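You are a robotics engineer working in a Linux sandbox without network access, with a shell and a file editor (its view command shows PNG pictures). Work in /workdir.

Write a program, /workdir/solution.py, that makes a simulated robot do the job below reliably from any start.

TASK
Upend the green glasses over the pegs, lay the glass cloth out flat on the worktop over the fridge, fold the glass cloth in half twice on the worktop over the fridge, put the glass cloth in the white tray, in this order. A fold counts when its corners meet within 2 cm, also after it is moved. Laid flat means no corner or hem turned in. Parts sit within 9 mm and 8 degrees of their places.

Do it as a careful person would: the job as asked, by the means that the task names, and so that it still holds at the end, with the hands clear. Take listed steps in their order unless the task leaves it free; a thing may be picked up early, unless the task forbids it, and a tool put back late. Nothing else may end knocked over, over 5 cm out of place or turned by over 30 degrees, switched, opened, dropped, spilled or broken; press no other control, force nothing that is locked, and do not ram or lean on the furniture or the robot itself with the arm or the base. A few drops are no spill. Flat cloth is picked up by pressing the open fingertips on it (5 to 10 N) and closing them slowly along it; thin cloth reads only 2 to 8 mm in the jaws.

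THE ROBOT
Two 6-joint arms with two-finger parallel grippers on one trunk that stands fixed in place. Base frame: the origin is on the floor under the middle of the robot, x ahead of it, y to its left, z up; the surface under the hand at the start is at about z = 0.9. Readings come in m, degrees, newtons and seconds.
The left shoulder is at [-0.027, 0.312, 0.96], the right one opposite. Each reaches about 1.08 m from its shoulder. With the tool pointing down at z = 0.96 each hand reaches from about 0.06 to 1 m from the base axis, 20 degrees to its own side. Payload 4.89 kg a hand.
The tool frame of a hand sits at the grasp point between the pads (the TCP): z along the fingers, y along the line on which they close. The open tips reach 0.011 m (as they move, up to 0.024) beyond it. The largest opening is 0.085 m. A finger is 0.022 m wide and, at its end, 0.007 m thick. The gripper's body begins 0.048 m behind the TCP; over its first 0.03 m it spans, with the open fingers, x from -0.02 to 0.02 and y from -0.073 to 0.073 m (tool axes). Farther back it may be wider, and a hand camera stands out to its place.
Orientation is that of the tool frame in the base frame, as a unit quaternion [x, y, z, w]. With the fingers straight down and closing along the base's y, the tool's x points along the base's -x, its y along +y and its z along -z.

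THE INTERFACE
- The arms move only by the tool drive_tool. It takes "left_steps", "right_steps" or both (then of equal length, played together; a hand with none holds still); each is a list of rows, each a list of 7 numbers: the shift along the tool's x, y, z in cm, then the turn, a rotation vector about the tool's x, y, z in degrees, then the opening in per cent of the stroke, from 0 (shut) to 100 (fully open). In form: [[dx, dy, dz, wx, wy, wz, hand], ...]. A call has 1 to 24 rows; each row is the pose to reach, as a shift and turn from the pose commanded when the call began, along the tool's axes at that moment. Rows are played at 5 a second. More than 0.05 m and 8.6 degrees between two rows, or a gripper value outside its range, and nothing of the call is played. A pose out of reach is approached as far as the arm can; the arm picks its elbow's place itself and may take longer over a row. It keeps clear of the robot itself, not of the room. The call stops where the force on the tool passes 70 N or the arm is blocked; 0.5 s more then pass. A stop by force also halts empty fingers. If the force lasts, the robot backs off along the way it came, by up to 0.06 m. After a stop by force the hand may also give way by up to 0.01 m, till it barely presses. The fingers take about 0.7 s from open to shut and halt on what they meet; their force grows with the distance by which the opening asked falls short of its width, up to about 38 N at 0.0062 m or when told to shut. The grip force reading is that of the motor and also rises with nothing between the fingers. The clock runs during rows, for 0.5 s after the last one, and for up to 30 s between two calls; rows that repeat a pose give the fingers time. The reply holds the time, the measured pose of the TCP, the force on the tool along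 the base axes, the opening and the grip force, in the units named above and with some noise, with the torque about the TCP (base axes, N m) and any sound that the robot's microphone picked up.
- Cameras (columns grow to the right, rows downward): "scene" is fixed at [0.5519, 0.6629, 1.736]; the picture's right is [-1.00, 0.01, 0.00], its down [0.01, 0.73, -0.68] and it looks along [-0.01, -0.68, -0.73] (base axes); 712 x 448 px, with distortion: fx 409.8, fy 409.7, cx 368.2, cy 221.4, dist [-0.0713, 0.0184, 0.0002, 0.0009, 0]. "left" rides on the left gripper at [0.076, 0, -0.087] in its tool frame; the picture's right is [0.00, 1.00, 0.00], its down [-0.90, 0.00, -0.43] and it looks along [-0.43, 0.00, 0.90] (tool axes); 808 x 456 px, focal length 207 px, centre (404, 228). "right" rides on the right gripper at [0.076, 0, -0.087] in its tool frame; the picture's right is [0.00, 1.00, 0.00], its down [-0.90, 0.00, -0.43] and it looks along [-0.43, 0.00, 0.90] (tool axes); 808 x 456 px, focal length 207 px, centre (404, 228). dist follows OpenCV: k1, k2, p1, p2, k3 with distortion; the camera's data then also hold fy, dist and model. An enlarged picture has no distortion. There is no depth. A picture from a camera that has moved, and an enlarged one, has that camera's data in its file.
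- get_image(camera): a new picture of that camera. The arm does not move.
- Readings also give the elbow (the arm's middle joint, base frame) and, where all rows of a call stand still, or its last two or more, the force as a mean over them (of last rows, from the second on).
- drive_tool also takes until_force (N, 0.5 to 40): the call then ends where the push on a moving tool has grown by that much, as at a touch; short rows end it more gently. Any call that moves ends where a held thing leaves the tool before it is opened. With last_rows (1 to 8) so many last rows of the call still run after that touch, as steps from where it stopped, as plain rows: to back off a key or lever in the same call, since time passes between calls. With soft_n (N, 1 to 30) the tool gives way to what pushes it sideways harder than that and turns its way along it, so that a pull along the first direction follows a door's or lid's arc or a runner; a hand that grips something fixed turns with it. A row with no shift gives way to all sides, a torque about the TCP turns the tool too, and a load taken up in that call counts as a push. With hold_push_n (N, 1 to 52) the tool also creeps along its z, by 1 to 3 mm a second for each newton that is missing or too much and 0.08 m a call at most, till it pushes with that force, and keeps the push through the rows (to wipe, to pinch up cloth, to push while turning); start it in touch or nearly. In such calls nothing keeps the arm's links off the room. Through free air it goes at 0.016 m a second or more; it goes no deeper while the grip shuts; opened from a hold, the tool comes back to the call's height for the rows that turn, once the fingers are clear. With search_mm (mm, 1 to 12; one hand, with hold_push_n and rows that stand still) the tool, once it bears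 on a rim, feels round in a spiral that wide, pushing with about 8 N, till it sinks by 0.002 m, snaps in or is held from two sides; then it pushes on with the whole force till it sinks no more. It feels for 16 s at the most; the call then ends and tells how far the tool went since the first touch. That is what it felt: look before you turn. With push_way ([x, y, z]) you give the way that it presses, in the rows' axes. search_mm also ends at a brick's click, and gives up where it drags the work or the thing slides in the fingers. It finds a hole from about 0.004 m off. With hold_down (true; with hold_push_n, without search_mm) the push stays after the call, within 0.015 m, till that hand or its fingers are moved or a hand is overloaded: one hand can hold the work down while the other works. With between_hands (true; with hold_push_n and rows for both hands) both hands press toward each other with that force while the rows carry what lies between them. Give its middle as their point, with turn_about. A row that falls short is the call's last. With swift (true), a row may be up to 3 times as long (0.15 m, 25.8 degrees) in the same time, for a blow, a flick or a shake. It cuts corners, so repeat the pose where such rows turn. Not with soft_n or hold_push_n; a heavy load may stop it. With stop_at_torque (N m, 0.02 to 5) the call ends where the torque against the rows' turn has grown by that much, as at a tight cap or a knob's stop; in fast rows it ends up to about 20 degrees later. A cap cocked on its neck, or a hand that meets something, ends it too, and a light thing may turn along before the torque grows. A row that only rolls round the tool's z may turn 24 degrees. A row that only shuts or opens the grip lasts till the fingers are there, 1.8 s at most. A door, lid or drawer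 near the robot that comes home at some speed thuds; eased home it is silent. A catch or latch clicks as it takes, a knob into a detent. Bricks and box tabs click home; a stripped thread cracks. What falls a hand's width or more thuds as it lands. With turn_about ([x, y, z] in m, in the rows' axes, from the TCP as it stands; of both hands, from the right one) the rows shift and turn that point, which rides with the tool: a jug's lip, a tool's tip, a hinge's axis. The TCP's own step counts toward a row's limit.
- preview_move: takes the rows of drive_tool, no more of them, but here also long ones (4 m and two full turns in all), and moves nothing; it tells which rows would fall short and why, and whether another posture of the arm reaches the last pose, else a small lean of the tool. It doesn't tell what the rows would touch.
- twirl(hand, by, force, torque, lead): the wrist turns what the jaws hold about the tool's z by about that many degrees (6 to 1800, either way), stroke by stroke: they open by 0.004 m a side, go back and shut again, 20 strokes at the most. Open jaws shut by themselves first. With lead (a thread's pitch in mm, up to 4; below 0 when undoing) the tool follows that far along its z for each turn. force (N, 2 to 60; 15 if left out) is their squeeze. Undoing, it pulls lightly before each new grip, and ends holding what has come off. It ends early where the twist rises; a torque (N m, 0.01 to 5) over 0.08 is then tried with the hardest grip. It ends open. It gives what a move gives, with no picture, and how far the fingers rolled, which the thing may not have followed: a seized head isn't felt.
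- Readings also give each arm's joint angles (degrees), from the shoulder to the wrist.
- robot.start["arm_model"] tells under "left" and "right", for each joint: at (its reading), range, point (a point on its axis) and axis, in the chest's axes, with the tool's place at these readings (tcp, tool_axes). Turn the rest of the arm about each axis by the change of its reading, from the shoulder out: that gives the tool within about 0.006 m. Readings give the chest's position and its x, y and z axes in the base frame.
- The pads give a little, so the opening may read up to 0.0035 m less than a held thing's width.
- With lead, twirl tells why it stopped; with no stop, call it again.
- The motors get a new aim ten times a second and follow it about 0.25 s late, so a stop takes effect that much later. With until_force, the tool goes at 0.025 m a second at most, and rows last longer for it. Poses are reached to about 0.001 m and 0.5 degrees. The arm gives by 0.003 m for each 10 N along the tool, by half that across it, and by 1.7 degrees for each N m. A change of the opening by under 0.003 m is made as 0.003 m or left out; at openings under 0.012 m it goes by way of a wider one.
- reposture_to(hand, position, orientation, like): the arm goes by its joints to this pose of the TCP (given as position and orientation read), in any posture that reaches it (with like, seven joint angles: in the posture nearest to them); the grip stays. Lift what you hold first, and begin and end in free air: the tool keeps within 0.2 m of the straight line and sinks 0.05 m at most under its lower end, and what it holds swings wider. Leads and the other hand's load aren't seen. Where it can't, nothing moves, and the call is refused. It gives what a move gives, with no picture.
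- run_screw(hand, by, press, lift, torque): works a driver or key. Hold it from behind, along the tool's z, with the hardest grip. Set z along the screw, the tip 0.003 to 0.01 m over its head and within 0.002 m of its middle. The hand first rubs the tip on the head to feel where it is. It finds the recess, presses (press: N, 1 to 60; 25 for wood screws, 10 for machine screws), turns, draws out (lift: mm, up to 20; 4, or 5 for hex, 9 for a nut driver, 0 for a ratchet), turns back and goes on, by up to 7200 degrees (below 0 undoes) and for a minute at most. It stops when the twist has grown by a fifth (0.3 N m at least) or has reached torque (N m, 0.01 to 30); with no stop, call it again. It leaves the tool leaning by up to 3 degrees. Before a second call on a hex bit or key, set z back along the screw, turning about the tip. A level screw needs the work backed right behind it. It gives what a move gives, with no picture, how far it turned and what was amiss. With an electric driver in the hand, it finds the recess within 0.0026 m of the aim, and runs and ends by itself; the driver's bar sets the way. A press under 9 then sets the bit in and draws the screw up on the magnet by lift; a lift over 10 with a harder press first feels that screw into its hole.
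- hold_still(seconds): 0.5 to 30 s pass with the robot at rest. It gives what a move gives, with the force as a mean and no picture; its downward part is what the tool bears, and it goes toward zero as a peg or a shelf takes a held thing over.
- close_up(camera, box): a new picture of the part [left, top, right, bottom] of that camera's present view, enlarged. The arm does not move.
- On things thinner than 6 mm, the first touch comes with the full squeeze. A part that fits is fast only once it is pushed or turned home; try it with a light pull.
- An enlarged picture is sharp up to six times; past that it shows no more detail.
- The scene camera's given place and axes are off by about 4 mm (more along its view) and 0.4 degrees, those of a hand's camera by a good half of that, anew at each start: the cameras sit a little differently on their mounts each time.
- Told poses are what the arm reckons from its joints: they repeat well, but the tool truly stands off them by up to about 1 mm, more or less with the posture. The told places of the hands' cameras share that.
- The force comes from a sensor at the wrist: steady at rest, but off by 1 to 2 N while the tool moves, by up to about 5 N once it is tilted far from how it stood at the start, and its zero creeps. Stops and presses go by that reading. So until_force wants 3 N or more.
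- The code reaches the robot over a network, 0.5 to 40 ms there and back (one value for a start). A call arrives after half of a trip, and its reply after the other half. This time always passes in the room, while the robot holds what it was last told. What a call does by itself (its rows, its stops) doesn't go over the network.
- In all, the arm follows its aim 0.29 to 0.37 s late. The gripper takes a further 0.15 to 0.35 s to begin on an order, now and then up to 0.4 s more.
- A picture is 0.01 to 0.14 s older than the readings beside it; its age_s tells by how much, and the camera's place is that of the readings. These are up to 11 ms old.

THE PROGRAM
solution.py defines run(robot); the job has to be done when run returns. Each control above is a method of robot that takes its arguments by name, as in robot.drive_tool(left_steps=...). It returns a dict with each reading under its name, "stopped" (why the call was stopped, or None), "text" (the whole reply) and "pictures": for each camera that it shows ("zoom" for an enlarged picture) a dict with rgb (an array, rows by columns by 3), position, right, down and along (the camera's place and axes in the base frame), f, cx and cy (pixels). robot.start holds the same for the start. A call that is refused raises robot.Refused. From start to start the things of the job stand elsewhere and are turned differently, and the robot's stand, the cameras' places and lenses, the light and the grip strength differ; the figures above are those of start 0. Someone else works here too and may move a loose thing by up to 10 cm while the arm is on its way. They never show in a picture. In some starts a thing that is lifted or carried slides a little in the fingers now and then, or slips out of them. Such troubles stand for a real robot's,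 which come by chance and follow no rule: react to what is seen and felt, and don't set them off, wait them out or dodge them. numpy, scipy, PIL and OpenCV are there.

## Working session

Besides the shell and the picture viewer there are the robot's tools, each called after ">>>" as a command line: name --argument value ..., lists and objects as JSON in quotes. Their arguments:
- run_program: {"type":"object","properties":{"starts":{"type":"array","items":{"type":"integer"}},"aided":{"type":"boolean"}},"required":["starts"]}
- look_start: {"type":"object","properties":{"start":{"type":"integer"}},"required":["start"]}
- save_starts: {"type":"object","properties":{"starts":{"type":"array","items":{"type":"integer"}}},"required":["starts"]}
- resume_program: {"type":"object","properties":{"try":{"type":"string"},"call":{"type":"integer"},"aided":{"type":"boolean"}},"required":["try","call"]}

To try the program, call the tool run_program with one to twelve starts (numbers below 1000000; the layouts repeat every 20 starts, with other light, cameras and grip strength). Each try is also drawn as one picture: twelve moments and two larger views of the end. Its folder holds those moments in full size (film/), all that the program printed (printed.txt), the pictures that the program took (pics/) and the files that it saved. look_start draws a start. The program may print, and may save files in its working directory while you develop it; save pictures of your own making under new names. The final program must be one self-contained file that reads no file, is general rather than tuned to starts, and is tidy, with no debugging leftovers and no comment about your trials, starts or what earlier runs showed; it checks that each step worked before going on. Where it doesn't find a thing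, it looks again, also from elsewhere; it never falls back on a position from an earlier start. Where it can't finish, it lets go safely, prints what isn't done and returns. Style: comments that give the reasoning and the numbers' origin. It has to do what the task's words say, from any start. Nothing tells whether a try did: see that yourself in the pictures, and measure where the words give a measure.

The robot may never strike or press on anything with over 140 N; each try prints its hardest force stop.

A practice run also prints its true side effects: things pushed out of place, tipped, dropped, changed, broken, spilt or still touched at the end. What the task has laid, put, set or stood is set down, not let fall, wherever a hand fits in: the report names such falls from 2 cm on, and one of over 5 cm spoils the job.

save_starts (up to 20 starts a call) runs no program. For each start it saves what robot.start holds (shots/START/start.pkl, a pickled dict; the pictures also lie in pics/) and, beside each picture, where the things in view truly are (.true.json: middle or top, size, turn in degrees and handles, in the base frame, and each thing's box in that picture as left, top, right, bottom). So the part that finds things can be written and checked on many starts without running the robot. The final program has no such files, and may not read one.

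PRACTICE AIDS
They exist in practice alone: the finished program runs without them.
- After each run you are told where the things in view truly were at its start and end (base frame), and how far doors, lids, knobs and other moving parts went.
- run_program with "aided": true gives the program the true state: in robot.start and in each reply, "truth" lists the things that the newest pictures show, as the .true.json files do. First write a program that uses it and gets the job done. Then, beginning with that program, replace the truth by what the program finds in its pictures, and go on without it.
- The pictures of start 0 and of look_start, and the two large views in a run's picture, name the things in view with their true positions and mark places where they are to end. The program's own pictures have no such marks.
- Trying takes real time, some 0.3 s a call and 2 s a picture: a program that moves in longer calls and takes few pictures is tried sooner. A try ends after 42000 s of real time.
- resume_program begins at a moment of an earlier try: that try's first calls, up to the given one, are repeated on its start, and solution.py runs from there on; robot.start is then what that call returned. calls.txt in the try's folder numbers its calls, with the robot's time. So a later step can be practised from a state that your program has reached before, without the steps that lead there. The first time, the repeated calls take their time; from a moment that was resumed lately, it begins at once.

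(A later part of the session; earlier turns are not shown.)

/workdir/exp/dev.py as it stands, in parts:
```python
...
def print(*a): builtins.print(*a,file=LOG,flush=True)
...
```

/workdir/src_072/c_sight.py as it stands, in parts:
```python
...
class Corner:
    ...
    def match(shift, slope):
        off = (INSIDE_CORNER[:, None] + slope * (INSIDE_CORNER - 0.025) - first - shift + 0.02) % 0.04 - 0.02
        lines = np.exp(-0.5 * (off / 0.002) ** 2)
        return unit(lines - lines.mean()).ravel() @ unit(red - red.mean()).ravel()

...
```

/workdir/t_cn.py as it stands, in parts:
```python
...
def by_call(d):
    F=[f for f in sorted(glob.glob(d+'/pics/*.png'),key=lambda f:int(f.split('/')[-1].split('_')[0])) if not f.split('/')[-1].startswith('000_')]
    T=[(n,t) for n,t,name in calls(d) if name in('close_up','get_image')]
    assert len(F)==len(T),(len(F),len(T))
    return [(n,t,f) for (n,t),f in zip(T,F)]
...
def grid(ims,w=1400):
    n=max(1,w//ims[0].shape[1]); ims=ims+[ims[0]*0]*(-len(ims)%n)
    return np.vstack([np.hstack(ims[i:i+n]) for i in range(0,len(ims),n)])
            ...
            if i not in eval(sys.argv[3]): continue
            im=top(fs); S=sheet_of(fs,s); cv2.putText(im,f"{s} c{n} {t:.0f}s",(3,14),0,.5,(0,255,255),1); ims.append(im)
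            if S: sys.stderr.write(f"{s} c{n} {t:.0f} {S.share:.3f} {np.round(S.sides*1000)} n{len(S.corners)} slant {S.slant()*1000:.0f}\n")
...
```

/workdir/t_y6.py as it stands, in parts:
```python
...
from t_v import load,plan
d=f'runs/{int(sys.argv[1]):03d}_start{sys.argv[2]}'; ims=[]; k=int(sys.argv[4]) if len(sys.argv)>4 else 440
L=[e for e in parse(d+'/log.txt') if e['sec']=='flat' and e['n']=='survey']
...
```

>>> run_program --starts '[148,149,150,151,152,153,154,155,156,157,158,159]'

```text
start 148: the program ran to its end; ended at 630 s after 324 calls; force stops 0; side effects: none; picture: runs/072_start148/film.png
truly, at the start (base frame, m): peg board middle [0.878, -0.253, 0.947], turned -71.0 degrees; green juice glass middle [0.691, -0.169, 0.97], turned -112.0 degrees; green juice glass middle [0.734, -0.26, 0.97], turned -104.0 degrees; green juice glass middle [0.724, -0.355, 0.97], turned -76.0 degrees; green juice glass middle [0.701, -0.437, 0.97], turned -95.0 degrees; green juice glass middle [0.667, -0.529, 0.97], turned -84.0 degrees; glass cloth middle [0.473, -0.271, 0.916], its own corners [[0.364, -0.347, 0.901], [0.594, -0.361, 0.903], [0.588, -0.199, 0.901], [0.357, -0.215, 0.901]], 28% lying open; worktop over the fridge top [0.57, 0.06, 0.9], turned -90.0 degrees; cloth tray top [0.484, -0.485, 0.904], turned 3.0 degrees; white tray middle [0.484, -0.485, 0.915], turned 3.0 degrees
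truly, at the end (base frame, m): peg board middle [0.878, -0.253, 0.947], turned -71.0 degrees; green juice glass middle [0.855, -0.188, 0.986], turned -128.0 degrees; green juice glass middle [0.832, -0.122, 0.986], turned -137.0 degrees; green juice glass middle [0.922, -0.388, 0.986], turned -53.0 degrees; green juice glass middle [0.9, -0.32, 0.986], turned 155.0 degrees; green juice glass middle [0.878, -0.254, 0.986], turned 134.0 degrees; glass cloth middle [0.49, -0.48, 0.912], its own corners [[0.38, -0.552, 0.905], [0.384, -0.55, 0.907], [0.376, -0.553, 0.91], [0.501, -0.4, 0.905]], 26% lying open; worktop over the fridge top [0.57, 0.06, 0.9], turned -90.0 degrees; cloth tray top [0.484, -0.485, 0.904], turned 3.0 degrees; white tray middle [0.484, -0.485, 0.915], turned 3.0 degrees
truly, parts that move: kitchen scale tare button slides from 0 (shut) to 2 (open) mm: -0 at the start, -0 to -0 on the way, -0 at the end; fridge wall switch turns from 0 (shut) to 14 (open) degrees: -0 at the start, -0 to -0 on the way, -0 at the end; kettle switch turns from 0 (shut) to 14 (open) degrees: 0 at the start, 0 to 0 on the way, 0 at the end
Done: the glasses are on the pegs and the folded cloth is in the tray.

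start 149: the program ran to its end; ended at 675 s after 342 calls; force stops 0; side effects: none; picture: runs/072_start149/film.png
truly, at the start (base frame, m): peg board middle [0.872, -0.307, 0.947], turned -106.0 degrees; green juice glass middle [0.566, -0.104, 0.97], turned -55.0 degrees; green juice glass middle [0.739, -0.254, 0.97], turned -87.0 degrees; green juice glass middle [0.713, -0.361, 0.97], turned -125.0 degrees; green juice glass middle [0.716, -0.438, 0.97], turned -89.0 degrees; green juice glass middle [0.696, -0.531, 0.97], turned -107.0 degrees; glass cloth middle [0.473, -0.271, 0.916], its own corners [[0.364, -0.347, 0.901], [0.594, -0.361, 0.903], [0.588, -0.199, 0.901], [0.357, -0.215, 0.901]], 28% lying open; worktop over the fridge top [0.57, 0.06, 0.9], turned -90.0 degrees; cloth tray top [0.48, -0.494, 0.904], turned 0.0 degrees; white tray middle [0.48, -0.494, 0.915], turned 0.0 degrees
truly, at the end (base frame, m): peg board middle [0.872, -0.307, 0.947], turned -106.0 degrees; green juice glass middle [0.909, -0.175, 0.986], turned -129.0 degrees; green juice glass middle [0.872, -0.308, 0.986], turned -28.0 degrees; green juice glass middle [0.854, -0.375, 0.986], turned -45.0 degrees; green juice glass middle [0.889, -0.242, 0.986], turned -109.0 degrees; green juice glass middle [0.832, -0.447, 0.986], turned 134.0 degrees; glass cloth middle [0.481, -0.501, 0.91], its own corners [[0.365, -0.555, 0.905], [0.372, -0.551, 0.908], [0.365, -0.554, 0.912], [0.373, -0.559, 0.905]], 25% lying open; worktop over the fridge top [0.57, 0.06, 0.9], turned -90.0 degrees; cloth tray top [0.48, -0.494, 0.904], turned 0.0 degrees; white tray middle [0.48, -0.494, 0.915], turned 0.0 degrees; small wine glass middle [0.62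, 0.495, 0.976], turned -90.0 degrees
truly, parts that move: kitchen scale tare button slides from 0 (shut) to 2 (open) mm: -0 at the start, -0 to -0 on the way, -0 at the end; fridge wall switch turns from 0 (shut) to 14 (open) degrees: -0 at the start, -0 to -0 on the way, -0 at the end; kettle switch turns from 0 (shut) to 14 (open) degrees: 0 at the start, 0 to 0 on the way, 0 at the end
Going on with the glasses, though the right hand holds no glass.
Done: the glasses are on the pegs and the folded cloth is in the tray.

start 150: the program ran to its end; ended at 635 s after 321 calls; force stops 0; side effects: none; picture: runs/072_start150/film.png
truly, at the start (base frame, m): peg board middle [0.865, -0.294, 0.947], turned -70.0 degrees; green juice glass middle [0.641, -0.114, 0.97], turned -64.0 degrees; green juice glass middle [0.642, -0.263, 0.97], turned -109.0 degrees; green juice glass middle [0.711, -0.337, 0.97], turned -89.0 degrees; green juice glass middle [0.715, -0.406, 0.97], turned -101.0 degrees; green juice glass middle [0.67, -0.507, 0.97], turned -129.0 degrees; glass cloth middle [0.473, -0.271, 0.916], its own corners [[0.364, -0.347, 0.901], [0.594, -0.36, 0.903], [0.588, -0.198, 0.901], [0.357, -0.215, 0.901]], 28% lying open; worktop over the fridge top [0.57, 0.06, 0.9], turned -90.0 degrees; cloth tray top [0.471, -0.481, 0.904], turned 0.0 degrees; white tray middle [0.471, -0.481, 0.915], turned 0.0 degrees
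truly, at the end (base frame, m): peg board middle [0.865, -0.294, 0.947], turned -70.0 degrees; green juice glass middle [0.871, -0.294, 0.986], turned -176.0 degrees; green juice glass middle [0.822, -0.164, 0.986], turned -132.0 degrees; green juice glass middle [0.894, -0.363, 0.986], turned -163.0 degrees; green juice glass middle [0.916, -0.426, 0.986], turned -178.0 degrees; green juice glass middle [0.846, -0.228, 0.986], turned -162.0 degrees; glass cloth middle [0.474, -0.485, 0.91], its own corners [[0.361, -0.544, 0.908], [0.361, -0.54, 0.909], [0.359, -0.54, 0.912], [0.368, -0.542, 0.905]], 26% lying open; worktop over the fridge top [0.57, 0.06, 0.9], turned -90.0 degrees; cloth tray top [0.471, -0.481, 0.904], turned 0.0 degrees; white tray middle [0.471, -0.481, 0.915], turned 0.0 degrees; small wine glass middle [0.62, 0.495, 0.976], turned -90.0 degrees
truly, parts that move: kitchen scale tare button slides from 0 (shut) to 2 (open) mm: -0 at the start, -0 to -0 on the way, -0 at the end; fridge wall switch turns from 0 (shut) to 14 (open) degrees: -0 at the start, -0 to -0 on the way, -0 at the end; kettle switch turns from 0 (shut) to 14 (open) degrees: 0 at the start, 0 to 0 on the way, 0 at the end
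Done: the glasses are on the pegs and the folded cloth is in the tray.

start 151: the program ran to its end; ended at 774 s after 399 calls; force stops 0; side effects: none; picture: runs/072_start151/film.png
truly, at the start (base frame, m): peg board middle [0.834, -0.344, 0.947], turned -92.0 degrees; green juice glass middle [0.662, -0.16, 0.97], turned -101.0 degrees; green juice glass middle [0.689, -0.271, 0.97], turned -104.0 degrees; green juice glass middle [0.657, -0.339, 0.97], turned -89.0 degrees; green juice glass middle [0.727, -0.347, 0.97], turned -86.0 degrees; green juice glass middle [0.73, -0.499, 0.97], turned -121.0 degrees; glass cloth middle [0.473, -0.271, 0.916], its own corners [[0.364, -0.347, 0.901], [0.594, -0.36, 0.903], [0.588, -0.198, 0.901], [0.357, -0.215, 0.901]], 28% lying open; worktop over the fridge top [0.57, 0.06, 0.9], turned -90.0 degrees; cloth tray top [0.491, -0.493, 0.904], turned -2.0 degrees; white tray middle [0.491, -0.493, 0.915], turned -2.0 degrees
truly, at the end (base frame, m): peg board middle [0.834, -0.344, 0.947], turned -92.0 degrees; green juice glass middle [0.834, -0.339, 0.986], turned 2.0 degrees; green juice glass middle [0.843, -0.201, 0.986], turned 4.0 degrees; green juice glass middle [0.834, -0.413, 0.986], turned -170.0 degrees; green juice glass middle [0.838, -0.272, 0.986], turned -23.0 degrees; green juice glass middle [0.829, -0.483, 0.986], turned 171.0 degrees; glass cloth middle [0.49, -0.482, 0.91], its own corners [[0.382, -0.409, 0.909], [0.384, -0.414, 0.91], [0.405, -0.409, 0.91], [0.388, -0.41, 0.905]], 25% lying open; worktop over the fridge top [0.57, 0.06, 0.9], turned -90.0 degrees; cloth tray top [0.491, -0.493, 0.904], turned -2.0 degrees; white tray middle [0.491,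 -0.493, 0.915], turned -2.0 degrees; small wine glass middle [0.62, 0.495, 0.976], turned -90.0 degrees
truly, parts that move: kitchen scale tare button slides from 0 (shut) to 2 (open) mm: -0 at the start, -0 to -0 on the way, -0 at the end; fridge wall switch turns from 0 (shut) to 14 (open) degrees: -0 at the start, -0 to -0 on the way, -0 at the end; kettle switch turns from 0 (shut) to 14 (open) degrees: 0 at the start, 0 to 0 on the way, 0 at the end
Going on with the cloth, though a corner of the cloth is not where it was.
Going on with the cloth, though a corner of the cloth is not where it was.
Done: the glasses are on the pegs and the folded cloth is in the tray.

start 152: the program ran to its end; ended at 634 s after 322 calls; force stops 0; side effects: none; picture: runs/072_start152/film.png
truly, at the start (base frame, m): peg board middle [0.829, -0.344, 0.947], turned -73.0 degrees; green juice glass middle [0.687, -0.064, 0.97], turned -99.0 degrees; green juice glass middle [0.682, -0.258, 0.97], turned -96.0 degrees; green juice glass middle [0.675, -0.36, 0.97], turned -98.0 degrees; green juice glass middle [0.681, -0.441, 0.97], turned -104.0 degrees; green juice glass middle [0.697, -0.538, 0.97], turned -88.0 degrees; glass cloth middle [0.473, -0.271, 0.916], its own corners [[0.364, -0.347, 0.901], [0.594, -0.36, 0.903], [0.588, -0.198, 0.901], [0.357, -0.215, 0.901]], 28% lying open; worktop over the fridge top [0.57, 0.06, 0.9], turned -90.0 degrees; cloth tray top [0.49, -0.482, 0.904], turned -2.0 degrees; white tray middle [0.49, -0.482, 0.915], turned -2.0 degrees
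truly, at the end (base frame, m): peg board middle [0.829, -0.344, 0.947], turned -73.0 degrees; green juice glass middle [0.792, -0.211, 0.986], turned -77.0 degrees; green juice glass middle [0.834, -0.345, 0.986], turned -77.0 degrees; green juice glass middle [0.874, -0.477, 0.986], turned 158.0 degrees; green juice glass middle [0.855, -0.413, 0.986], turned 179.0 degrees; green juice glass middle [0.811, -0.278, 0.986], turned 120.0 degrees; glass cloth middle [0.495, -0.486, 0.909], its own corners [[0.378, -0.536, 0.905], [0.381, -0.534, 0.907], [0.378, -0.534, 0.912], [0.387, -0.538, 0.905]], 25% lying open; worktop over the fridge top [0.57, 0.06, 0.9], turned -90.0 degrees; cloth tray top [0.49, -0.482, 0.904], turned -2.0 degrees; white tray middle [0.49, -0.482, 0.915], turned -2.0 degrees; small wine glass middle [0.62, 0.495, 0.976], turned -90.0 degrees
truly, parts that move: kitchen scale tare button slides from 0 (shut) to 2 (open) mm: -0 at the start, -0 to -0 on the way, -0 at the end; fridge wall switch turns from 0 (shut) to 14 (open) degrees: -0 at the start, -0 to -0 on the way, -0 at the end; kettle switch turns from 0 (shut) to 14 (open) degrees: 0 at the start, 0 to 0 on the way, 0 at the end
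Done: the glasses are on the pegs and the folded cloth is in the tray.

start 153: the program ran to its end; ended at 626 s after 318 calls; force stops 0; side effects: none; picture: runs/072_start153/film.png
truly, at the start (base frame, m): peg board middle [0.845, -0.29, 0.947], turned -100.0 degrees; green juice glass middle [0.584, -0.115, 0.97], turned -110.0 degrees; green juice glass middle [0.643, -0.275, 0.97], turned -62.0 degrees; green juice glass middle [0.675, -0.364, 0.97], turned -103.0 degrees; green juice glass middle [0.708, -0.436, 0.97], turned -80.0 degrees; green juice glass middle [0.69, -0.532, 0.97], turned -65.0 degrees; glass cloth middle [0.473, -0.271, 0.916], its own corners [[0.364, -0.347, 0.901], [0.594, -0.361, 0.903], [0.588, -0.199, 0.901], [0.357, -0.215, 0.901]], 28% lying open; worktop over the fridge top [0.57, 0.06, 0.9], turned -90.0 degrees; cloth tray top [0.484, -0.489, 0.904], turned 4.0 degrees; white tray middle [0.484, -0.489, 0.915], turned 4.0 degrees
truly, at the end (base frame, m): peg board middle [0.845, -0.29, 0.947], turned -100.0 degrees; green juice glass middle [0.83, -0.363, 0.986], turned -152.0 degrees; green juice glass middle [0.819, -0.433, 0.986], turned -167.0 degrees; green juice glass middle [0.857, -0.227, 0.986], turned -16.0 degrees; green juice glass middle [0.867, -0.157, 0.986], turned -159.0 degrees; green juice glass middle [0.846, -0.296, 0.986], turned -114.0 degrees; glass cloth middle [0.486, -0.496, 0.909], its own corners [[0.381, -0.563, 0.905], [0.375, -0.559, 0.905], [0.376, -0.559, 0.911], [0.393, -0.565, 0.905]], 27% lying open; worktop over the fridge top [0.57, 0.06, 0.9], turned -90.0 degrees; cloth tray top [0.484, -0.489, 0.904], turned 4.0 degrees; white tray middle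 [0.484, -0.489, 0.915], turned 4.0 degrees
truly, parts that move: kitchen scale tare button slides from 0 (shut) to 2 (open) mm: -0 at the start, -0 to -0 on the way, -0 at the end; fridge wall switch turns from 0 (shut) to 14 (open) degrees: -0 at the start, -0 to -0 on the way, -0 at the end; kettle switch turns from 0 (shut) to 14 (open) degrees: 0 at the start, 0 to 0 on the way, 0 at the end
Done: the glasses are on the pegs and the folded cloth is in the tray.

start 154: the program ran to its end; ended at 746 s after 374 calls; force stops 0; side effects: none; picture: runs/072_start154/film.png
truly, at the start (base frame, m): peg board middle [0.769, -0.394, 0.947], turned -92.0 degrees; green juice glass middle [0.618, -0.175, 0.97], turned -90.0 degrees; green juice glass middle [0.683, -0.269, 0.97], turned -84.0 degrees; green juice glass middle [0.673, -0.343, 0.97], turned -80.0 degrees; green juice glass middle [0.68, -0.437, 0.97], turned -91.0 degrees; green juice glass middle [0.675, -0.551, 0.97], turned -102.0 degrees; glass cloth middle [0.473, -0.271, 0.916], its own corners [[0.364, -0.347, 0.901], [0.594, -0.361, 0.903], [0.588, -0.199, 0.901], [0.357, -0.215, 0.901]], 28% lying open; worktop over the fridge top [0.57, 0.06, 0.9], turned -90.0 degrees; cloth tray top [0.49, -0.488, 0.904], turned 3.0 degrees; white tray middle [0.49, -0.488, 0.915], turned 3.0 degrees
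truly, at the end (base frame, m): peg board middle [0.769, -0.394, 0.947], turned -92.0 degrees; green juice glass middle [0.766, -0.467, 0.986], turned -176.0 degrees; green juice glass middle [0.773, -0.328, 0.986], turned -22.0 degrees; green juice glass middle [0.77, -0.399, 0.986], turned -25.0 degrees; green juice glass middle [0.775, -0.259, 0.986], turned -149.0 degrees; green juice glass middle [0.764, -0.539, 0.986], turned 104.0 degrees; glass cloth middle [0.491, -0.49, 0.909], its own corners [[0.383, -0.558, 0.907], [0.388, -0.548, 0.908], [0.384, -0.553, 0.916], [0.386, -0.563, 0.905]], 27% lying open; worktop over the fridge top [0.57, 0.06, 0.9], turned -90.0 degrees; cloth tray top [0.49, -0.488, 0.904], turned 3.0 degrees; white tray middle [0.49, -0.488, 0.915], turned 3.0 degrees
truly, parts that move: kitchen scale tare button slides from 0 (shut) to 2 (open) mm: -0 at the start, -0 to -0 on the way, -0 at the end; fridge wall switch turns from 0 (shut) to 14 (open) degrees: -0 at the start, -0 to -0 on the way, -0 at the end; kettle switch turns from 0 (shut) to 14 (open) degrees: 0 at the start, 0 to 0 on the way, 0 at the end
Done: the glasses are on the pegs and the folded cloth is in the tray.

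start 155: the program ran to its end; ended at 631 s after 322 calls; force stops 0; side effects: none; picture: runs/072_start155/film.png
truly, at the start (base frame, m): peg board middle [0.806, -0.375, 0.947], turned -89.0 degrees; green juice glass middle [0.624, -0.168, 0.97], turned -69.0 degrees; green juice glass middle [0.69, -0.277, 0.97], turned -84.0 degrees; green juice glass middle [0.68, -0.365, 0.97], turned -95.0 degrees; green juice glass middle [0.674, -0.445, 0.97], turned -90.0 degrees; green juice glass middle [0.71, -0.516, 0.97], turned -118.0 degrees; glass cloth middle [0.473, -0.271, 0.916], its own corners [[0.364, -0.347, 0.901], [0.594, -0.36, 0.903], [0.588, -0.198, 0.901], [0.357, -0.215, 0.901]], 28% lying open; worktop over the fridge top [0.57, 0.06, 0.9], turned -90.0 degrees; cloth tray top [0.464, -0.485, 0.904], turned 5.0 degrees; white tray middle [0.464, -0.485, 0.915], turned 5.0 degrees
truly, at the end (base frame, m): peg board middle [0.806, -0.375, 0.947], turned -89.0 degrees; green juice glass middle [0.807, -0.235, 0.986], turned -109.0 degrees; green juice glass middle [0.808, -0.447, 0.986], turned 175.0 degrees; green juice glass middle [0.808, -0.376, 0.986], turned -26.0 degrees; green juice glass middle [0.806, -0.307, 0.986], turned 139.0 degrees; green juice glass middle [0.807, -0.516, 0.986], turned -171.0 degrees; glass cloth middle [0.476, -0.489, 0.909], its own corners [[0.366, -0.556, 0.905], [0.371, -0.546, 0.908], [0.368, -0.553, 0.914], [0.369, -0.56, 0.905]], 26% lying open; worktop over the fridge top [0.57, 0.06, 0.9], turned -90.0 degrees; cloth tray top [0.464, -0.485, 0.904], turned 5.0 degrees; white tray middle [0.464, -0.485, 0.915], turned 5.0 degrees; small wine glass middle [0.62, 0.495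, 0.976], turned -90.0 degrees
truly, parts that move: kitchen scale tare button slides from 0 (shut) to 2 (open) mm: -0 at the start, -0 to -0 on the way, -0 at the end; fridge wall switch turns from 0 (shut) to 14 (open) degrees: -0 at the start, -0 to -0 on the way, -0 at the end; kettle switch turns from 0 (shut) to 14 (open) degrees: 0 at the start, 0 to 0 on the way, 0 at the end
Done: the glasses are on the pegs and the folded cloth is in the tray.

start 156: the program ran to its end; ended at 625 s after 320 calls; force stops 0; side effects: none; picture: runs/072_start156/film.png
truly, at the start (base frame, m): peg board middle [0.807, -0.374, 0.947], turned -86.0 degrees; green juice glass middle [0.65, -0.182, 0.97], turned -96.0 degrees; green juice glass middle [0.665, -0.255, 0.97], turned -93.0 degrees; green juice glass middle [0.69, -0.347, 0.97], turned -69.0 degrees; green juice glass middle [0.679, -0.446, 0.97], turned -98.0 degrees; green juice glass middle [0.675, -0.534, 0.97], turned -64.0 degrees; glass cloth middle [0.473, -0.271, 0.916], its own corners [[0.364, -0.347, 0.901], [0.594, -0.36, 0.903], [0.588, -0.198, 0.901], [0.357, -0.215, 0.901]], 28% lying open; worktop over the fridge top [0.57, 0.06, 0.9], turned -90.0 degrees; cloth tray top [0.448, -0.495, 0.904], turned 0.0 degrees; white tray middle [0.448, -0.495, 0.915], turned 0.0 degrees
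truly, at the end (base frame, m): peg board middle [0.807, -0.374, 0.947], turned -86.0 degrees; green juice glass middle [0.801, -0.235, 0.986], turned -84.0 degrees; green juice glass middle [0.816, -0.515, 0.986], turned 143.0 degrees; green juice glass middle [0.809, -0.378, 0.986], turned 169.0 degrees; green juice glass middle [0.812, -0.445, 0.986], turned 149.0 degrees; green juice glass middle [0.803, -0.308, 0.986], turned 93.0 degrees; glass cloth middle [0.45, -0.501, 0.909], its own corners [[0.335, -0.556, 0.906], [0.339, -0.556, 0.908], [0.334, -0.557, 0.911], [0.344, -0.562, 0.905]], 26% lying open; worktop over the fridge top [0.57, 0.06, 0.9], turned -90.0 degrees; cloth tray top [0.448, -0.495, 0.904], turned 0.0 degrees; white tray middle [0.448, -0.495, 0.915], turned 0.0 degrees; small wine glass middle [0.62, 0.495, 0.976], turned -90.0 degrees
truly, parts that move: kitchen scale tare button slides from 0 (shut) to 2 (open) mm: -0 at the start, -0 to -0 on the way, -0 at the end; fridge wall switch turns from 0 (shut) to 14 (open) degrees: -0 at the start, -0 to -0 on the way, -0 at the end; kettle switch turns from 0 (shut) to 14 (open) degrees: 0 at the start, 0 to 0 on the way, 0 at the end
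Done: the glasses are on the pegs and the folded cloth is in the tray.

start 157: the program ran to its end; ended at 1986 s after 937 calls; force stops 0; side effects: none; picture: runs/072_start157/film.png
truly, at the start (base frame, m): peg board middle [0.845, -0.304, 0.947], turned -81.0 degrees; green juice glass middle [0.649, -0.127, 0.97], turned -116.0 degrees; green juice glass middle [0.636, -0.262, 0.97], turned -78.0 degrees; green juice glass middle [0.729, -0.312, 0.97], turned -82.0 degrees; green juice glass middle [0.661, -0.444, 0.97], turned -97.0 degrees; green juice glass middle [0.716, -0.528, 0.97], turned -78.0 degrees; glass cloth middle [0.473, -0.271, 0.916], its own corners [[0.364, -0.347, 0.901], [0.594, -0.361, 0.903], [0.588, -0.199, 0.901], [0.357, -0.215, 0.901]], 28% lying open; worktop over the fridge top [0.57, 0.06, 0.9], turned -90.0 degrees; cloth tray top [0.464, -0.495, 0.904], turned -1.0 degrees; white tray middle [0.464, -0.495, 0.915], turned -1.0 degrees
truly, at the end (base frame, m): peg board middle [0.845, -0.304, 0.947], turned -81.0 degrees; green juice glass middle [0.834, -0.236, 0.986], turned -141.0 degrees; green juice glass middle [0.822, -0.166, 0.986], turned -163.0 degrees; green juice glass middle [0.845, -0.305, 0.986], turned -172.0 degrees; green juice glass middle [0.869, -0.442, 0.986], turned 180.0 degrees; green juice glass middle [0.855, -0.375, 0.986], turned 129.0 degrees; glass cloth middle [0.469, 0.047, 0.907], its own corners [[0.562, -0.036, 0.904], [0.551, -0.023, 0.901], [0.561, -0.026, 0.902], [0.576, -0.038, 0.903]], 27% lying open; worktop over the fridge top [0.57, 0.06, 0.9], turned -90.0 degrees; cloth tray top [0.464, -0.495, 0.904], turned -1.0 degrees; small wine glass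 middle [0.62, 0.495, 0.976], turned -90.0 degrees; teaspoon middle [0.65, 0.415, 0.907], turned -4.0 degrees; white tray middle [0.464, -0.495, 0.915], turned -1.0 degrees; kitchen scale tare button middle [0.864, 0.205, 0.919], slid to -0.0 (shut 0.0, open 0.002)
truly, parts that move: kitchen scale tare button slides from 0 (shut) to 2 (open) mm: -0 at the start, -0 to -0 on the way, -0 at the end; fridge wall switch turns from 0 (shut) to 14 (open) degrees: -0 at the start, -0 to -0 on the way, -0 at the end; kettle switch turns from 0 (shut) to 14 (open) degrees: 0 at the start, 0 to 0 on the way, 0 at the end; top right counter drawer slides from 0 (shut) to 655 (open) mm: 0 at the start, 0 to 0 on the way, 0 at the end; kettle lid turns from 0 (shut) to 82 (open) degrees: -0 at the start, -0 to -0 on the way, -0 at the end
Going on with the cloth, though a corner of the cloth is not where it was.
Going on with the cloth, though the cloth has caught on a finger.
Going on with the cloth, though the cloth has caught on a finger.
Stopped, as the cloth does not come right. Not done: putting the cloth in the tray.

start 158: the program ran to its end; ended at 393 s after 201 calls; force stops 0; side effects: none; picture: runs/072_start158/film.png
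truly, at the start (base frame, m): peg board middle [0.769, -0.328, 0.947], turned -91.0 degrees; green juice glass middle [0.58, -0.124, 0.97], turned -59.0 degrees; green juice glass middle [0.683, -0.271, 0.97], turned -103.0 degrees; green juice glass middle [0.687, -0.349, 0.97], turned -93.0 degrees; green juice glass middle [0.677, -0.435, 0.97], turned -100.0 degrees; green juice glass middle [0.681, -0.549, 0.97], turned -73.0 degrees; glass cloth middle [0.473, -0.271, 0.916], its own corners [[0.364, -0.347, 0.901], [0.594, -0.36, 0.903], [0.588, -0.198, 0.901], [0.357, -0.215, 0.901]], 28% lying open; worktop over the fridge top [0.57, 0.06, 0.9], turned -90.0 degrees; cloth tray top [0.482, -0.489, 0.904], turned 2.0 degrees; white tray middle [0.482, -0.489, 0.915], turned 2.0 degrees
truly, at the end (base frame, m): peg board middle [0.769, -0.328, 0.947], turned -91.0 degrees; green juice glass middle [0.765, -0.26, 0.986], turned -173.0 degrees; green juice glass middle [0.765, -0.189, 0.986], turned -75.0 degrees; green juice glass middle [0.766, -0.321, 0.988], turned -157.0 degrees; green juice glass middle [0.711, -0.39, 0.964], turned -104.0 degrees; green juice glass middle [0.765, -0.397, 0.986], turned 85.0 degrees; glass cloth middle [0.473, -0.271, 0.916], its own corners [[0.364, -0.347, 0.901], [0.594, -0.36, 0.903], [0.588, -0.198, 0.901], [0.357, -0.215, 0.901]], 28% lying open; worktop over the fridge top [0.57, 0.06, 0.9], turned -90.0 degrees; cloth tray top [0.482, -0.489, 0.904], turned 2.0 degrees; white tray middle [0.482, -0.489, 0.915], turned 2.0 degrees
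truly, parts that move: kitchen scale tare button slides from 0 (shut) to 2 (open) mm: -0 at the start, -0 to -0 on the way, -0 at the end; fridge wall switch turns from 0 (shut) to 14 (open) degrees: -0 at the start, -0 to -0 on the way, -0 at the end
Going on with the glasses, though the right hand holds no glass.
Going on with the glasses, though the right hand holds no glass.
Stopped, as 4 of 5 glasses are on the pegs. Not done: upending the glasses; laying the cloth flat and folding it; the second fold; putting the cloth in the tray.

start 159: the program ran to its end; ended at 632 s after 323 calls; force stops 0; side effects: none; picture: runs/072_start159/film.png
truly, at the start (base frame, m): peg board middle [0.812, -0.369, 0.947], turned -81.0 degrees; green juice glass middle [0.631, -0.154, 0.97], turned -68.0 degrees; green juice glass middle [0.691, -0.261, 0.97], turned -73.0 degrees; green juice glass middle [0.653, -0.35, 0.97], turned -76.0 degrees; green juice glass middle [0.646, -0.445, 0.97], turned -86.0 degrees; green juice glass middle [0.664, -0.527, 0.97], turned -93.0 degrees; glass cloth middle [0.473, -0.271, 0.916], its own corners [[0.364, -0.347, 0.901], [0.594, -0.361, 0.903], [0.588, -0.199, 0.901], [0.357, -0.215, 0.901]], 28% lying open; worktop over the fridge top [0.57, 0.06, 0.9], turned -90.0 degrees; cloth tray top [0.461, -0.49, 0.904], turned -3.0 degrees; white tray middle [0.461, -0.49, 0.915], turned -3.0 degrees
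truly, at the end (base frame, m): peg board middle [0.812, -0.369, 0.947], turned -81.0 degrees; green juice glass middle [0.831, -0.508, 0.986], turned -162.0 degrees; green juice glass middle [0.791, -0.229, 0.986], turned -105.0 degrees; green juice glass middle [0.808, -0.368, 0.986], turned -69.0 degrees; green juice glass middle [0.822, -0.435, 0.986], turned 145.0 degrees; green juice glass middle [0.801, -0.296, 0.986], turned 114.0 degrees; glass cloth middle [0.464, -0.496, 0.909], its own corners [[0.346, -0.544, 0.905], [0.346, -0.545, 0.907], [0.344, -0.547, 0.91], [0.359, -0.546, 0.905]], 26% lying open; worktop over the fridge top [0.57, 0.06, 0.9], turned -90.0 degrees; cloth tray top [0.461, -0.49, 0.904], turned -3.0 degrees; white tray middle [0.461, -0.49, 0.915], turned -3.0 degrees; small wine glass middle [0.62, 0.495, 0.976], turned -90.0 degrees
truly, parts that move: kitchen scale tare button slides from 0 (shut) to 2 (open) mm: -0 at the start, -0 to -0 on the way, -0 at the end; fridge wall switch turns from 0 (shut) to 14 (open) degrees: -0 at the start, -0 to -0 on the way, -0 at the end; kettle switch turns from 0 (shut) to 14 (open) degrees: 0 at the start, 0 to 0 on the way, 0 at the end
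Done: the glasses are on the pegs and the folded cloth is in the tray.
```

```bash
cd /workdir; sed -n 283,324p runs/072_start148/calls.txt | awk '{printf "%s %s %s;",$1,$2,substr($4,1,3)}'; echo; cat > t_cp.py <<'E'
from t_cn import *
d=glob.glob(f'runs/{int(sys.argv[1]):03d}_start{sys.argv[2]}')[0]; P=by_call(d); sel=eval(sys.argv[3]); w=int(sys.argv[4]) if len(sys.argv)>4 else 466
ims=[]
for n,t,f in P:
    if n in sel:
        im=cv2.resize(cv2.imread(f),(w,round(w*456/808)),interpolation=cv2.INTER_AREA); cv2.putText(im,f"c{n} {t:.0f}s",(3,14),0,.5,(0,255,255),1); ims.append(im)
cv2.imwrite('v/a.png',grid(ims))
E
python t_cp.py 72 148 "range(283,330)"
```

```text
283 547.5 dri;284 548.9 dri;285 553.6 dri;286 553.7 clo;287 553.7 clo;288 556.1 dri;289 559.8 dri;290 561.7 dri;291 564.9 dri;292 568.0 dri;293 569.2 dri;294 574.4 dri;295 574.4 clo;296 574.4 clo;297 576.9 dri;298 580.1 dri;299 582.0 dri;300 584.0 dri;301 585.0 dri;302 586.1 dri;303 589.5 dri;304 589.6 clo;305 589.6 clo;306 591.7 dri;307 593.6 dri;308 595.8 dri;309 598.9 dri;310 600.4 dri;311 601.5 dri;312 604.4 dri;313 606.8 dri;314 606.9 get;315 609.5 dri;316 613.2 dri;317 615.9 dri;318 617.7 dri;319 619.4 dri;320 620.8 dri;321 625.7 dri;322 627.8 dri;323 630.2 dri;324 630.2 clo;
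```

View /workdir/v/a.png

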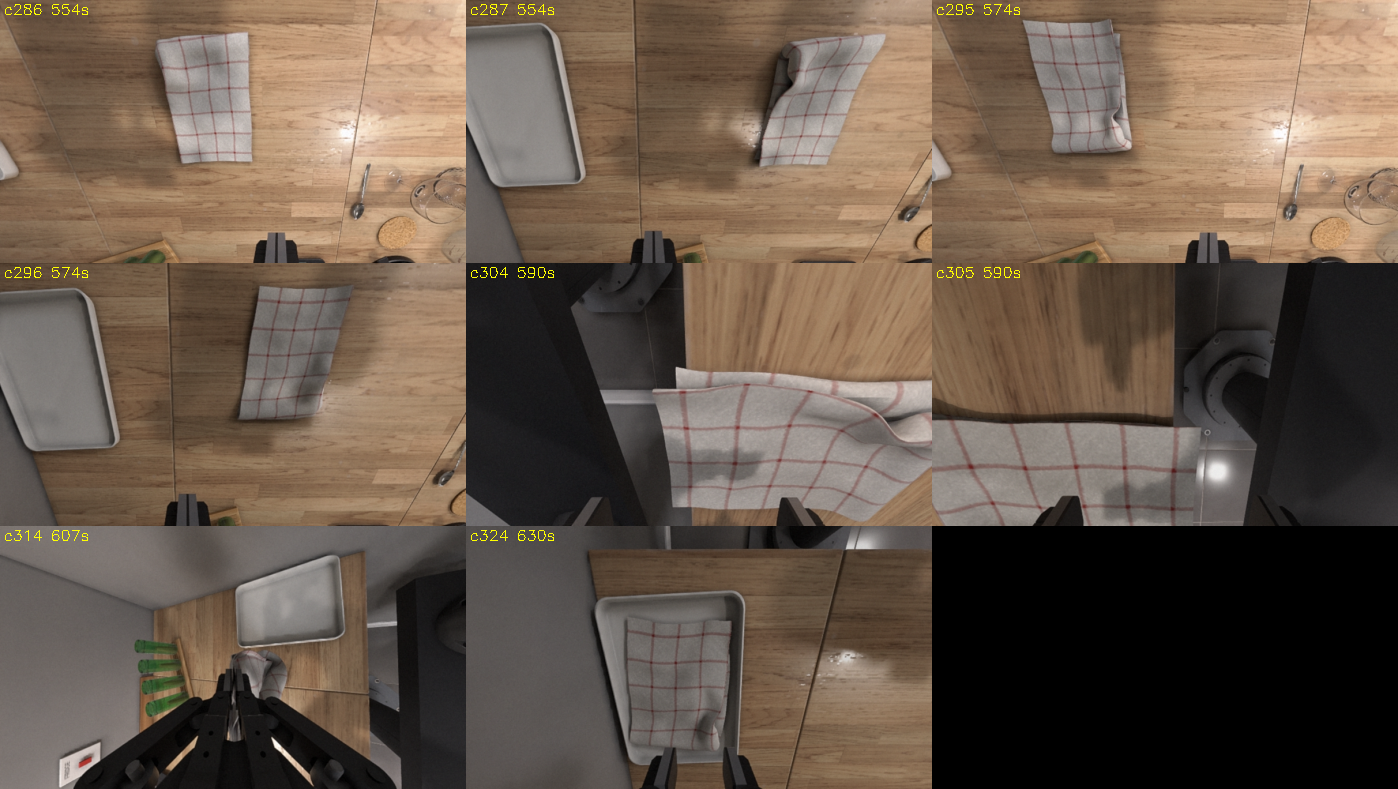

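```bash
cd /workdir && cat > t_tw.py <<'E'
import re,glob,sys,numpy as np
for d in sorted(glob.glob(sys.argv[1])):
    try: L=open(d+'/log.txt').read().split('\n')
    except: continue
    f=False; out=[]
    for l in L:
        if l.startswith('=='): f=l.startswith('== '+sys.argv[2])
        m=re.match(r'\d+ (edge|scooped|hanging|over|laid|drawn|down) ',l)
        if not f or not m or ' T ' not in l: continue
        C=np.array([eval(c) for c in re.findall(r'\([-\d]+,[-\d]+,[-\d]+\)',l.split(' T ')[1])]); w=re.findall(r'w([\d.]+)',l); C=C[C[:,0]<340] if m[1]=='edge' else C
        if m[1]=='edge':
            seen=[eval(c) for c in re.findall(r'\([-\d]+,[-\d]+\)',l)[1:3]]
            if len(C)==0: continue
            i=int(abs(C[0,1]-seen[0][1])>60)
            out.append(f"| {'LR'[i]} seen {seen[i][0]},{seen[1-i][0]} "+' '.join(f"{c[0]}/{(c[1]-seen[i][1])*(1-2*i)}/{c[2]}" for c in C[np.argsort(C[:,2])]))
        elif out: out.append(m[1][0]+':'+w[i]+','+w[1-i])
    if out: print(d[5:].replace('_start',' '),*out)
E
python t_tw.py 'runs/0[56][0-9]_*' tray | cut -c1-190
```

```text
051 61 | L seen 274,280 279/1/-11 297/2/1 309/-2/3 s:1.5,6.5 h:1.5,4.0 o:1.5,4.0 l:1.5,4.3
051 62 | L seen 280,280 284/-6/-5 281/3/5 285/-16/5 279/-28/5 s:6.9,4.5 h:3.6,3.9 o:3.6,3.9 l:3.6,3.9
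051 63 | L seen 277,280 284/0/-7 277/-3/3 290/-9/3 287/-14/6 s:5.5,11.5 h:4.0,11.2 o:4.0,4.7 l:4.5,4.7
051 65 | L seen 277,280 280/-1/-7 279/-5/2 290/-7/3 287/-16/6 s:5.1,4.1 h:4.1,4.1 o:4.1,4.1 l:4.1,4.1
051 66 | L seen 275,280 287/-6/0 305/0/1 276/-11/6 296/-10/12 s:6.0,4.8 h:3.6,4.1 o:3.6,4.1 l:3.6,4.3
051 67 | L seen 278,280 276/5/-5 300/2/1 306/-2/3 285/-20/7 s:2.4,5.2 h:2.4,4.1 o:2.4,4.1 l:2.4,4.3
051 68 | L seen 272,291 277/1/-7 275/-1/4 284/-1/5 283/-18/10 | L seen 276,282 284/4/-6 282/3/4 291/2/6 288/-15/10 s:7.6,4.0 h:4.7,3.6 o:4.7,3.6 l:5.5,3.6
051 70 | L seen 282,284 288/-10/1 282/0/3 295/-4/4 291/-24/5 s:6.0,4.8 h:3.2,4.1 o:3.2,4.1 l:3.2,4.4
051 71 | L seen 279,280 281/-4/-8 285/-5/2 279/-1/4 286/-24/10 s:6.7,6.4 h:4.8,4.8 o:4.8,4.8 l:4.8,5.1
054 72 | L seen 275,275 277/3/-16 271/2/-8 277/-2/-5 277/2/1 s:7.6,6.8 h:4.8,4.8 o:4.8,4.8 l:4.4,4.8
054 73 | L seen 275,275 279/4/-10 272/6/-1 284/-2/1 281/5/6 s:6.6,4.7 h:3.9,4.3 o:3.9,4.3 l:3.9,4.7
054 74 | L seen 275,275 283/0/-7 284/-5/1 276/-2/2 279/-11/5 s:7.6,4.8 h:4.8,4.1 o:4.8,4.1 l:5.2,4.3
054 75 | L seen 275,275 272/-3/-7 286/4/-2 291/0/2 283/-6/5 s:8.1,6.4 h:4.8,4.0 o:4.8,4.0 l:4.0,4.4
054 76 | L seen 275,275 273/1/-17 268/-17/-13 273/-14/-4 283/-13/5 s:8.0,4.0 h:4.8,4.0 o:4.8,4.0 l:5.2,4.0
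054 77 | L seen 275,275 272/1/-4 276/-2/2 280/-5/4 291/-6/8 s:6.5,4.1 h:4.1,4.1 o:4.1,4.1 l:4.1,4.1
054 79 | L seen 275,275 281/1/-6 273/-4/1 285/-5/3 281/-4/7 s:4.9,4.0 h:4.0,4.0 o:4.0,4.0 l:4.0,4.0
054 80 | L seen 275,275 280/-5/-7 279/-3/-4 324/-33/2 283/-11/18 s:6.4,4.8 h:3.5,4.8 o:3.5,4.8 l:3.5,4.8
054 81 | L seen 275,275 276/-1/-9 275/1/-1 282/-6/0 281/0/5 s:6.7,5.3 h:3.9,4.8 o:3.9,4.8 l:4.8,5.6
054 82 | L seen 275,275 277/0/-10 269/-18/-4 273/-16/-1 284/-18/6 s:7.6,4.6 h:4.9,4.2 o:4.9,4.2 l:4.2,4.2
054 83 | L seen 275,275 285/1/-1 277/-2/3 289/-9/3 284/-6/6 s:5.6,4.0 h:4.0,4.0 o:4.0,4.0 l:4.0,4.0
055 84 | L seen 275,275 276/-11/-3 291/1/1 295/-2/5 284/-17/5 s:6.7,5.9 h:3.9,4.8 o:3.9,4.8 l:3.9,5.6
055 85 | L seen 275,275 274/-1/-7 270/-12/-1 278/-5/2 278/-16/5 s:6.5,4.0 h:4.0,4.0 o:4.0,4.0 l:4.5,4.0
055 86 | L seen 275,275 294/2/1 296/-1/4 284/-20/11 276/-5/13 s:6.7,4.5 h:3.1,3.9 o:3.1,3.9 l:3.1,4.5
055 87 | L seen 275,275 270/-15/-21 279/-1/-19 272/-21/-11 278/-2/-10 s:6.4,8.4 h:5.2,6.8 o:5.2,6.4 l:5.6,6.8
055 89 | L seen 275,275 285/6/-7 272/-3/-5 287/-2/2 281/-9/3 s:8.1,7.7 h:4.7,6.5 o:4.7,5.9 l:5.3,6.5
055 90 | L seen 275,275 285/2/-2 274/-8/1 286/-6/1 282/-15/6 s:7.7,4.4 h:4.8,4.1 o:4.8,4.1 l:4.1,4.4
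055 91 | L seen 275,275 273/-2/-3 287/4/0 291/0/4 282/-18/4 s:6.7,5.2 h:4.3,4.1 o:4.3,4.1 l:5.2,4.9
055 96 | L seen 275,275 279/-1/-9 267/-12/-1 282/-6/-1 273/-17/2 s:6.7,4.7 h:4.0,4.7 o:4.0,4.7 l:4.5,4.7
055 97 | L seen 275,275 284/1/-7 272/-4/0 286/0/3 277/-14/4 s:5.2,4.8 h:4.0,4.0 o:4.0,4.0 l:4.0,4.4
055 98 | L seen 275,275 274/1/-9 276/-2/-3 279/-6/0 288/-13/5 s:6.8,5.2 h:3.9,4.7 o:3.9,4.7 l:3.9,4.7
055 99 | L seen 275,275 281/0/-9 273/-2/-4 280/-2/-1 277/-23/5 s:8.1,4.5 h:4.8,3.9 o:4.8,3.9 l:4.5,4.5
056 101 | R seen 275,275 263/-35/-24 260/-33/-21 281/-3/-11 284/-20/-7 s:4.0,6.7 h:3.5,3.2 o:3.5,3.2 l:3.5,4.0
056 102 | R seen 275,275 273/3/-6 275/-7/-6 283/0/2 283/1/9 s:4.3,5.6 h:4.0,4.9 o:4.0,4.9 l:4.3,5.2
056 104 | R seen 275,275 274/-5/-6 271/-1/-5 276/-5/-1 272/-9/3 s:4.7,4.7 h:4.0,4.0 o:4.0,4.0 l:4.4,4.0
056 105 | R seen 275,275 273/3/-6 275/-9/-6 281/2/3 283/-3/7 s:4.9,6.7 h:4.1,4.1 o:4.1,4.1 l:4.9,4.9
056 107 | R seen 275,275 277/-8/-4 273/-4/-2 276/-5/1 274/-6/3 s:4.4,4.8 h:4.0,4.0 o:4.0,4.0 l:4.4,4.0
056 108 | R seen 275,275 282/-6/-1 277/0/0 294/-3/4 292/-3/5 s:5.3,7.6 h:3.9,4.8 o:3.9,4.8 l:4.5,4.5
056 109 | R seen 275,275 277/-2/-3 284/-6/-2 287/-3/2 284/-5/5 s:4.3,6.2 h:3.9,3.9 o:3.9,3.9 l:3.9,3.9
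058 112 | R seen 275,275 275/-8/-6 279/-6/-5 277/-12/-2 273/-6/1 s:4.3,4.3 h:4.0,4.0 o:4.0,4.0 l:4.3,4.0
058 113 | R seen 275,275 276/-4/-4 274/-4/-2 277/-11/0 274/-4/3 s:4.4,4.4 h:3.9,3.9 o:3.9,3.9 l:3.9,3.9
058 114 | R seen 275,275 275/-7/-6 272/-8/-5 275/-10/-2 272/-5/-1 s:4.6,6.5 h:4.2,4.9 o:4.2,4.9 l:4.6,5.3
058 115 | R seen 275,275 279/-3/-3 274/-5/-2 276/-11/0 273/-2/1 s:4.3,4.0 h:4.0,3.6 o:4.0,3.6 l:4.0,4.0
058 116 | R seen 275,275 276/-5/-4 273/-6/-2 274/-10/0 273/-3/1 s:4.0,3.6 h:4.0,3.6 o:4.0,3.6 l:4.0,3.6
058 117 | R seen 275,275 280/-5/-3 275/-6/-1 279/-8/2 276/-5/5 s:5.1,6.5 h:4.1,4.3 o:4.1,4.3 l:4.3,4.3
058 118 | L seen 275,275 265/-17/-9 266/-16/-9 281/-7/-2 274/0/0 s:8.0,3.8 h:4.8,3.5 o:4.8,3.8 l:4.5,3.8
058 119 | R seen 275,275 271/-5/-8 273/-3/-8 276/-13/-3 273/-3/0 s:4.4,7.0 h:4.1,4.8 o:4.1,4.8 l:4.4,4.8
058 120 | R seen 275,275 286/-8/0 280/-5/1 278/-7/3 275/-2/4 s:5.0,6.3 h:4.0,3.6 o:4.0,3.6 l:4.0,3.6
058 122 | L seen 275,275 305/-19/1 278/-12/2 277/-11/4 275/-12/5 s:5.6,4.0 h:4.3,4.0 o:4.3,3.6 l:4.8,4.0
058 123 | R seen 275,275 280/-6/-4 274/-6/-3 278/-12/0 274/-4/0 s:4.7,7.3 h:4.0,4.0 o:4.0,4.0 l:4.5,4.0
059 118 | L seen 275,275 278/-6/-2 282/-2/-2 286/-1/-1 273/-6/3 s:7.7,3.8 h:4.8,3.8 o:4.8,3.8 l:3.8,3.8
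061 124 | L seen 275,275 275/-1/-7 280/-4/-5 280/-3/4 281/-2/6 s:7.0,4.3 h:4.7,3.9
061 127 | R seen 275,275 275/-7/-1 286/-6/-1 275/-8/1 274/-2/1 s:4.3,6.7 h:4.1,4.3 o:4.1,4.3 l:4.1,4.3
061 128 | L seen 275,275 281/-27/-7 279/-5/6 278/-19/6 277/-15/7 s:4.4,5.2 h:3.6,4.8 o:3.6,4.8 l:3.6,5.2
061 130 | R seen 275,275 284/-11/-1 278/-7/1 279/-5/2 276/-4/3 s:5.2,6.8 h:4.0,4.4
061 132 | L seen 275,275 282/-6/-1 279/-5/2 280/-6/5 277/-4/7 s:7.7,4.8 h:4.8,4.8 o:4.8,4.8 l:5.5,4.8
061 134 | L seen 275,275 292/-4/-1 285/-1/2 282/-8/6 277/-4/8 s:5.6,4.4 h:4.0,4.0 o:4.0,4.0 l:4.0,4.4
063 146 | L seen 275,275 284/-4/-3 274/-8/1 277/-11/3 274/-9/4 s:7.1,3.9 h:3.9,3.7 o:3.9,3.7 l:3.9,3.9
```

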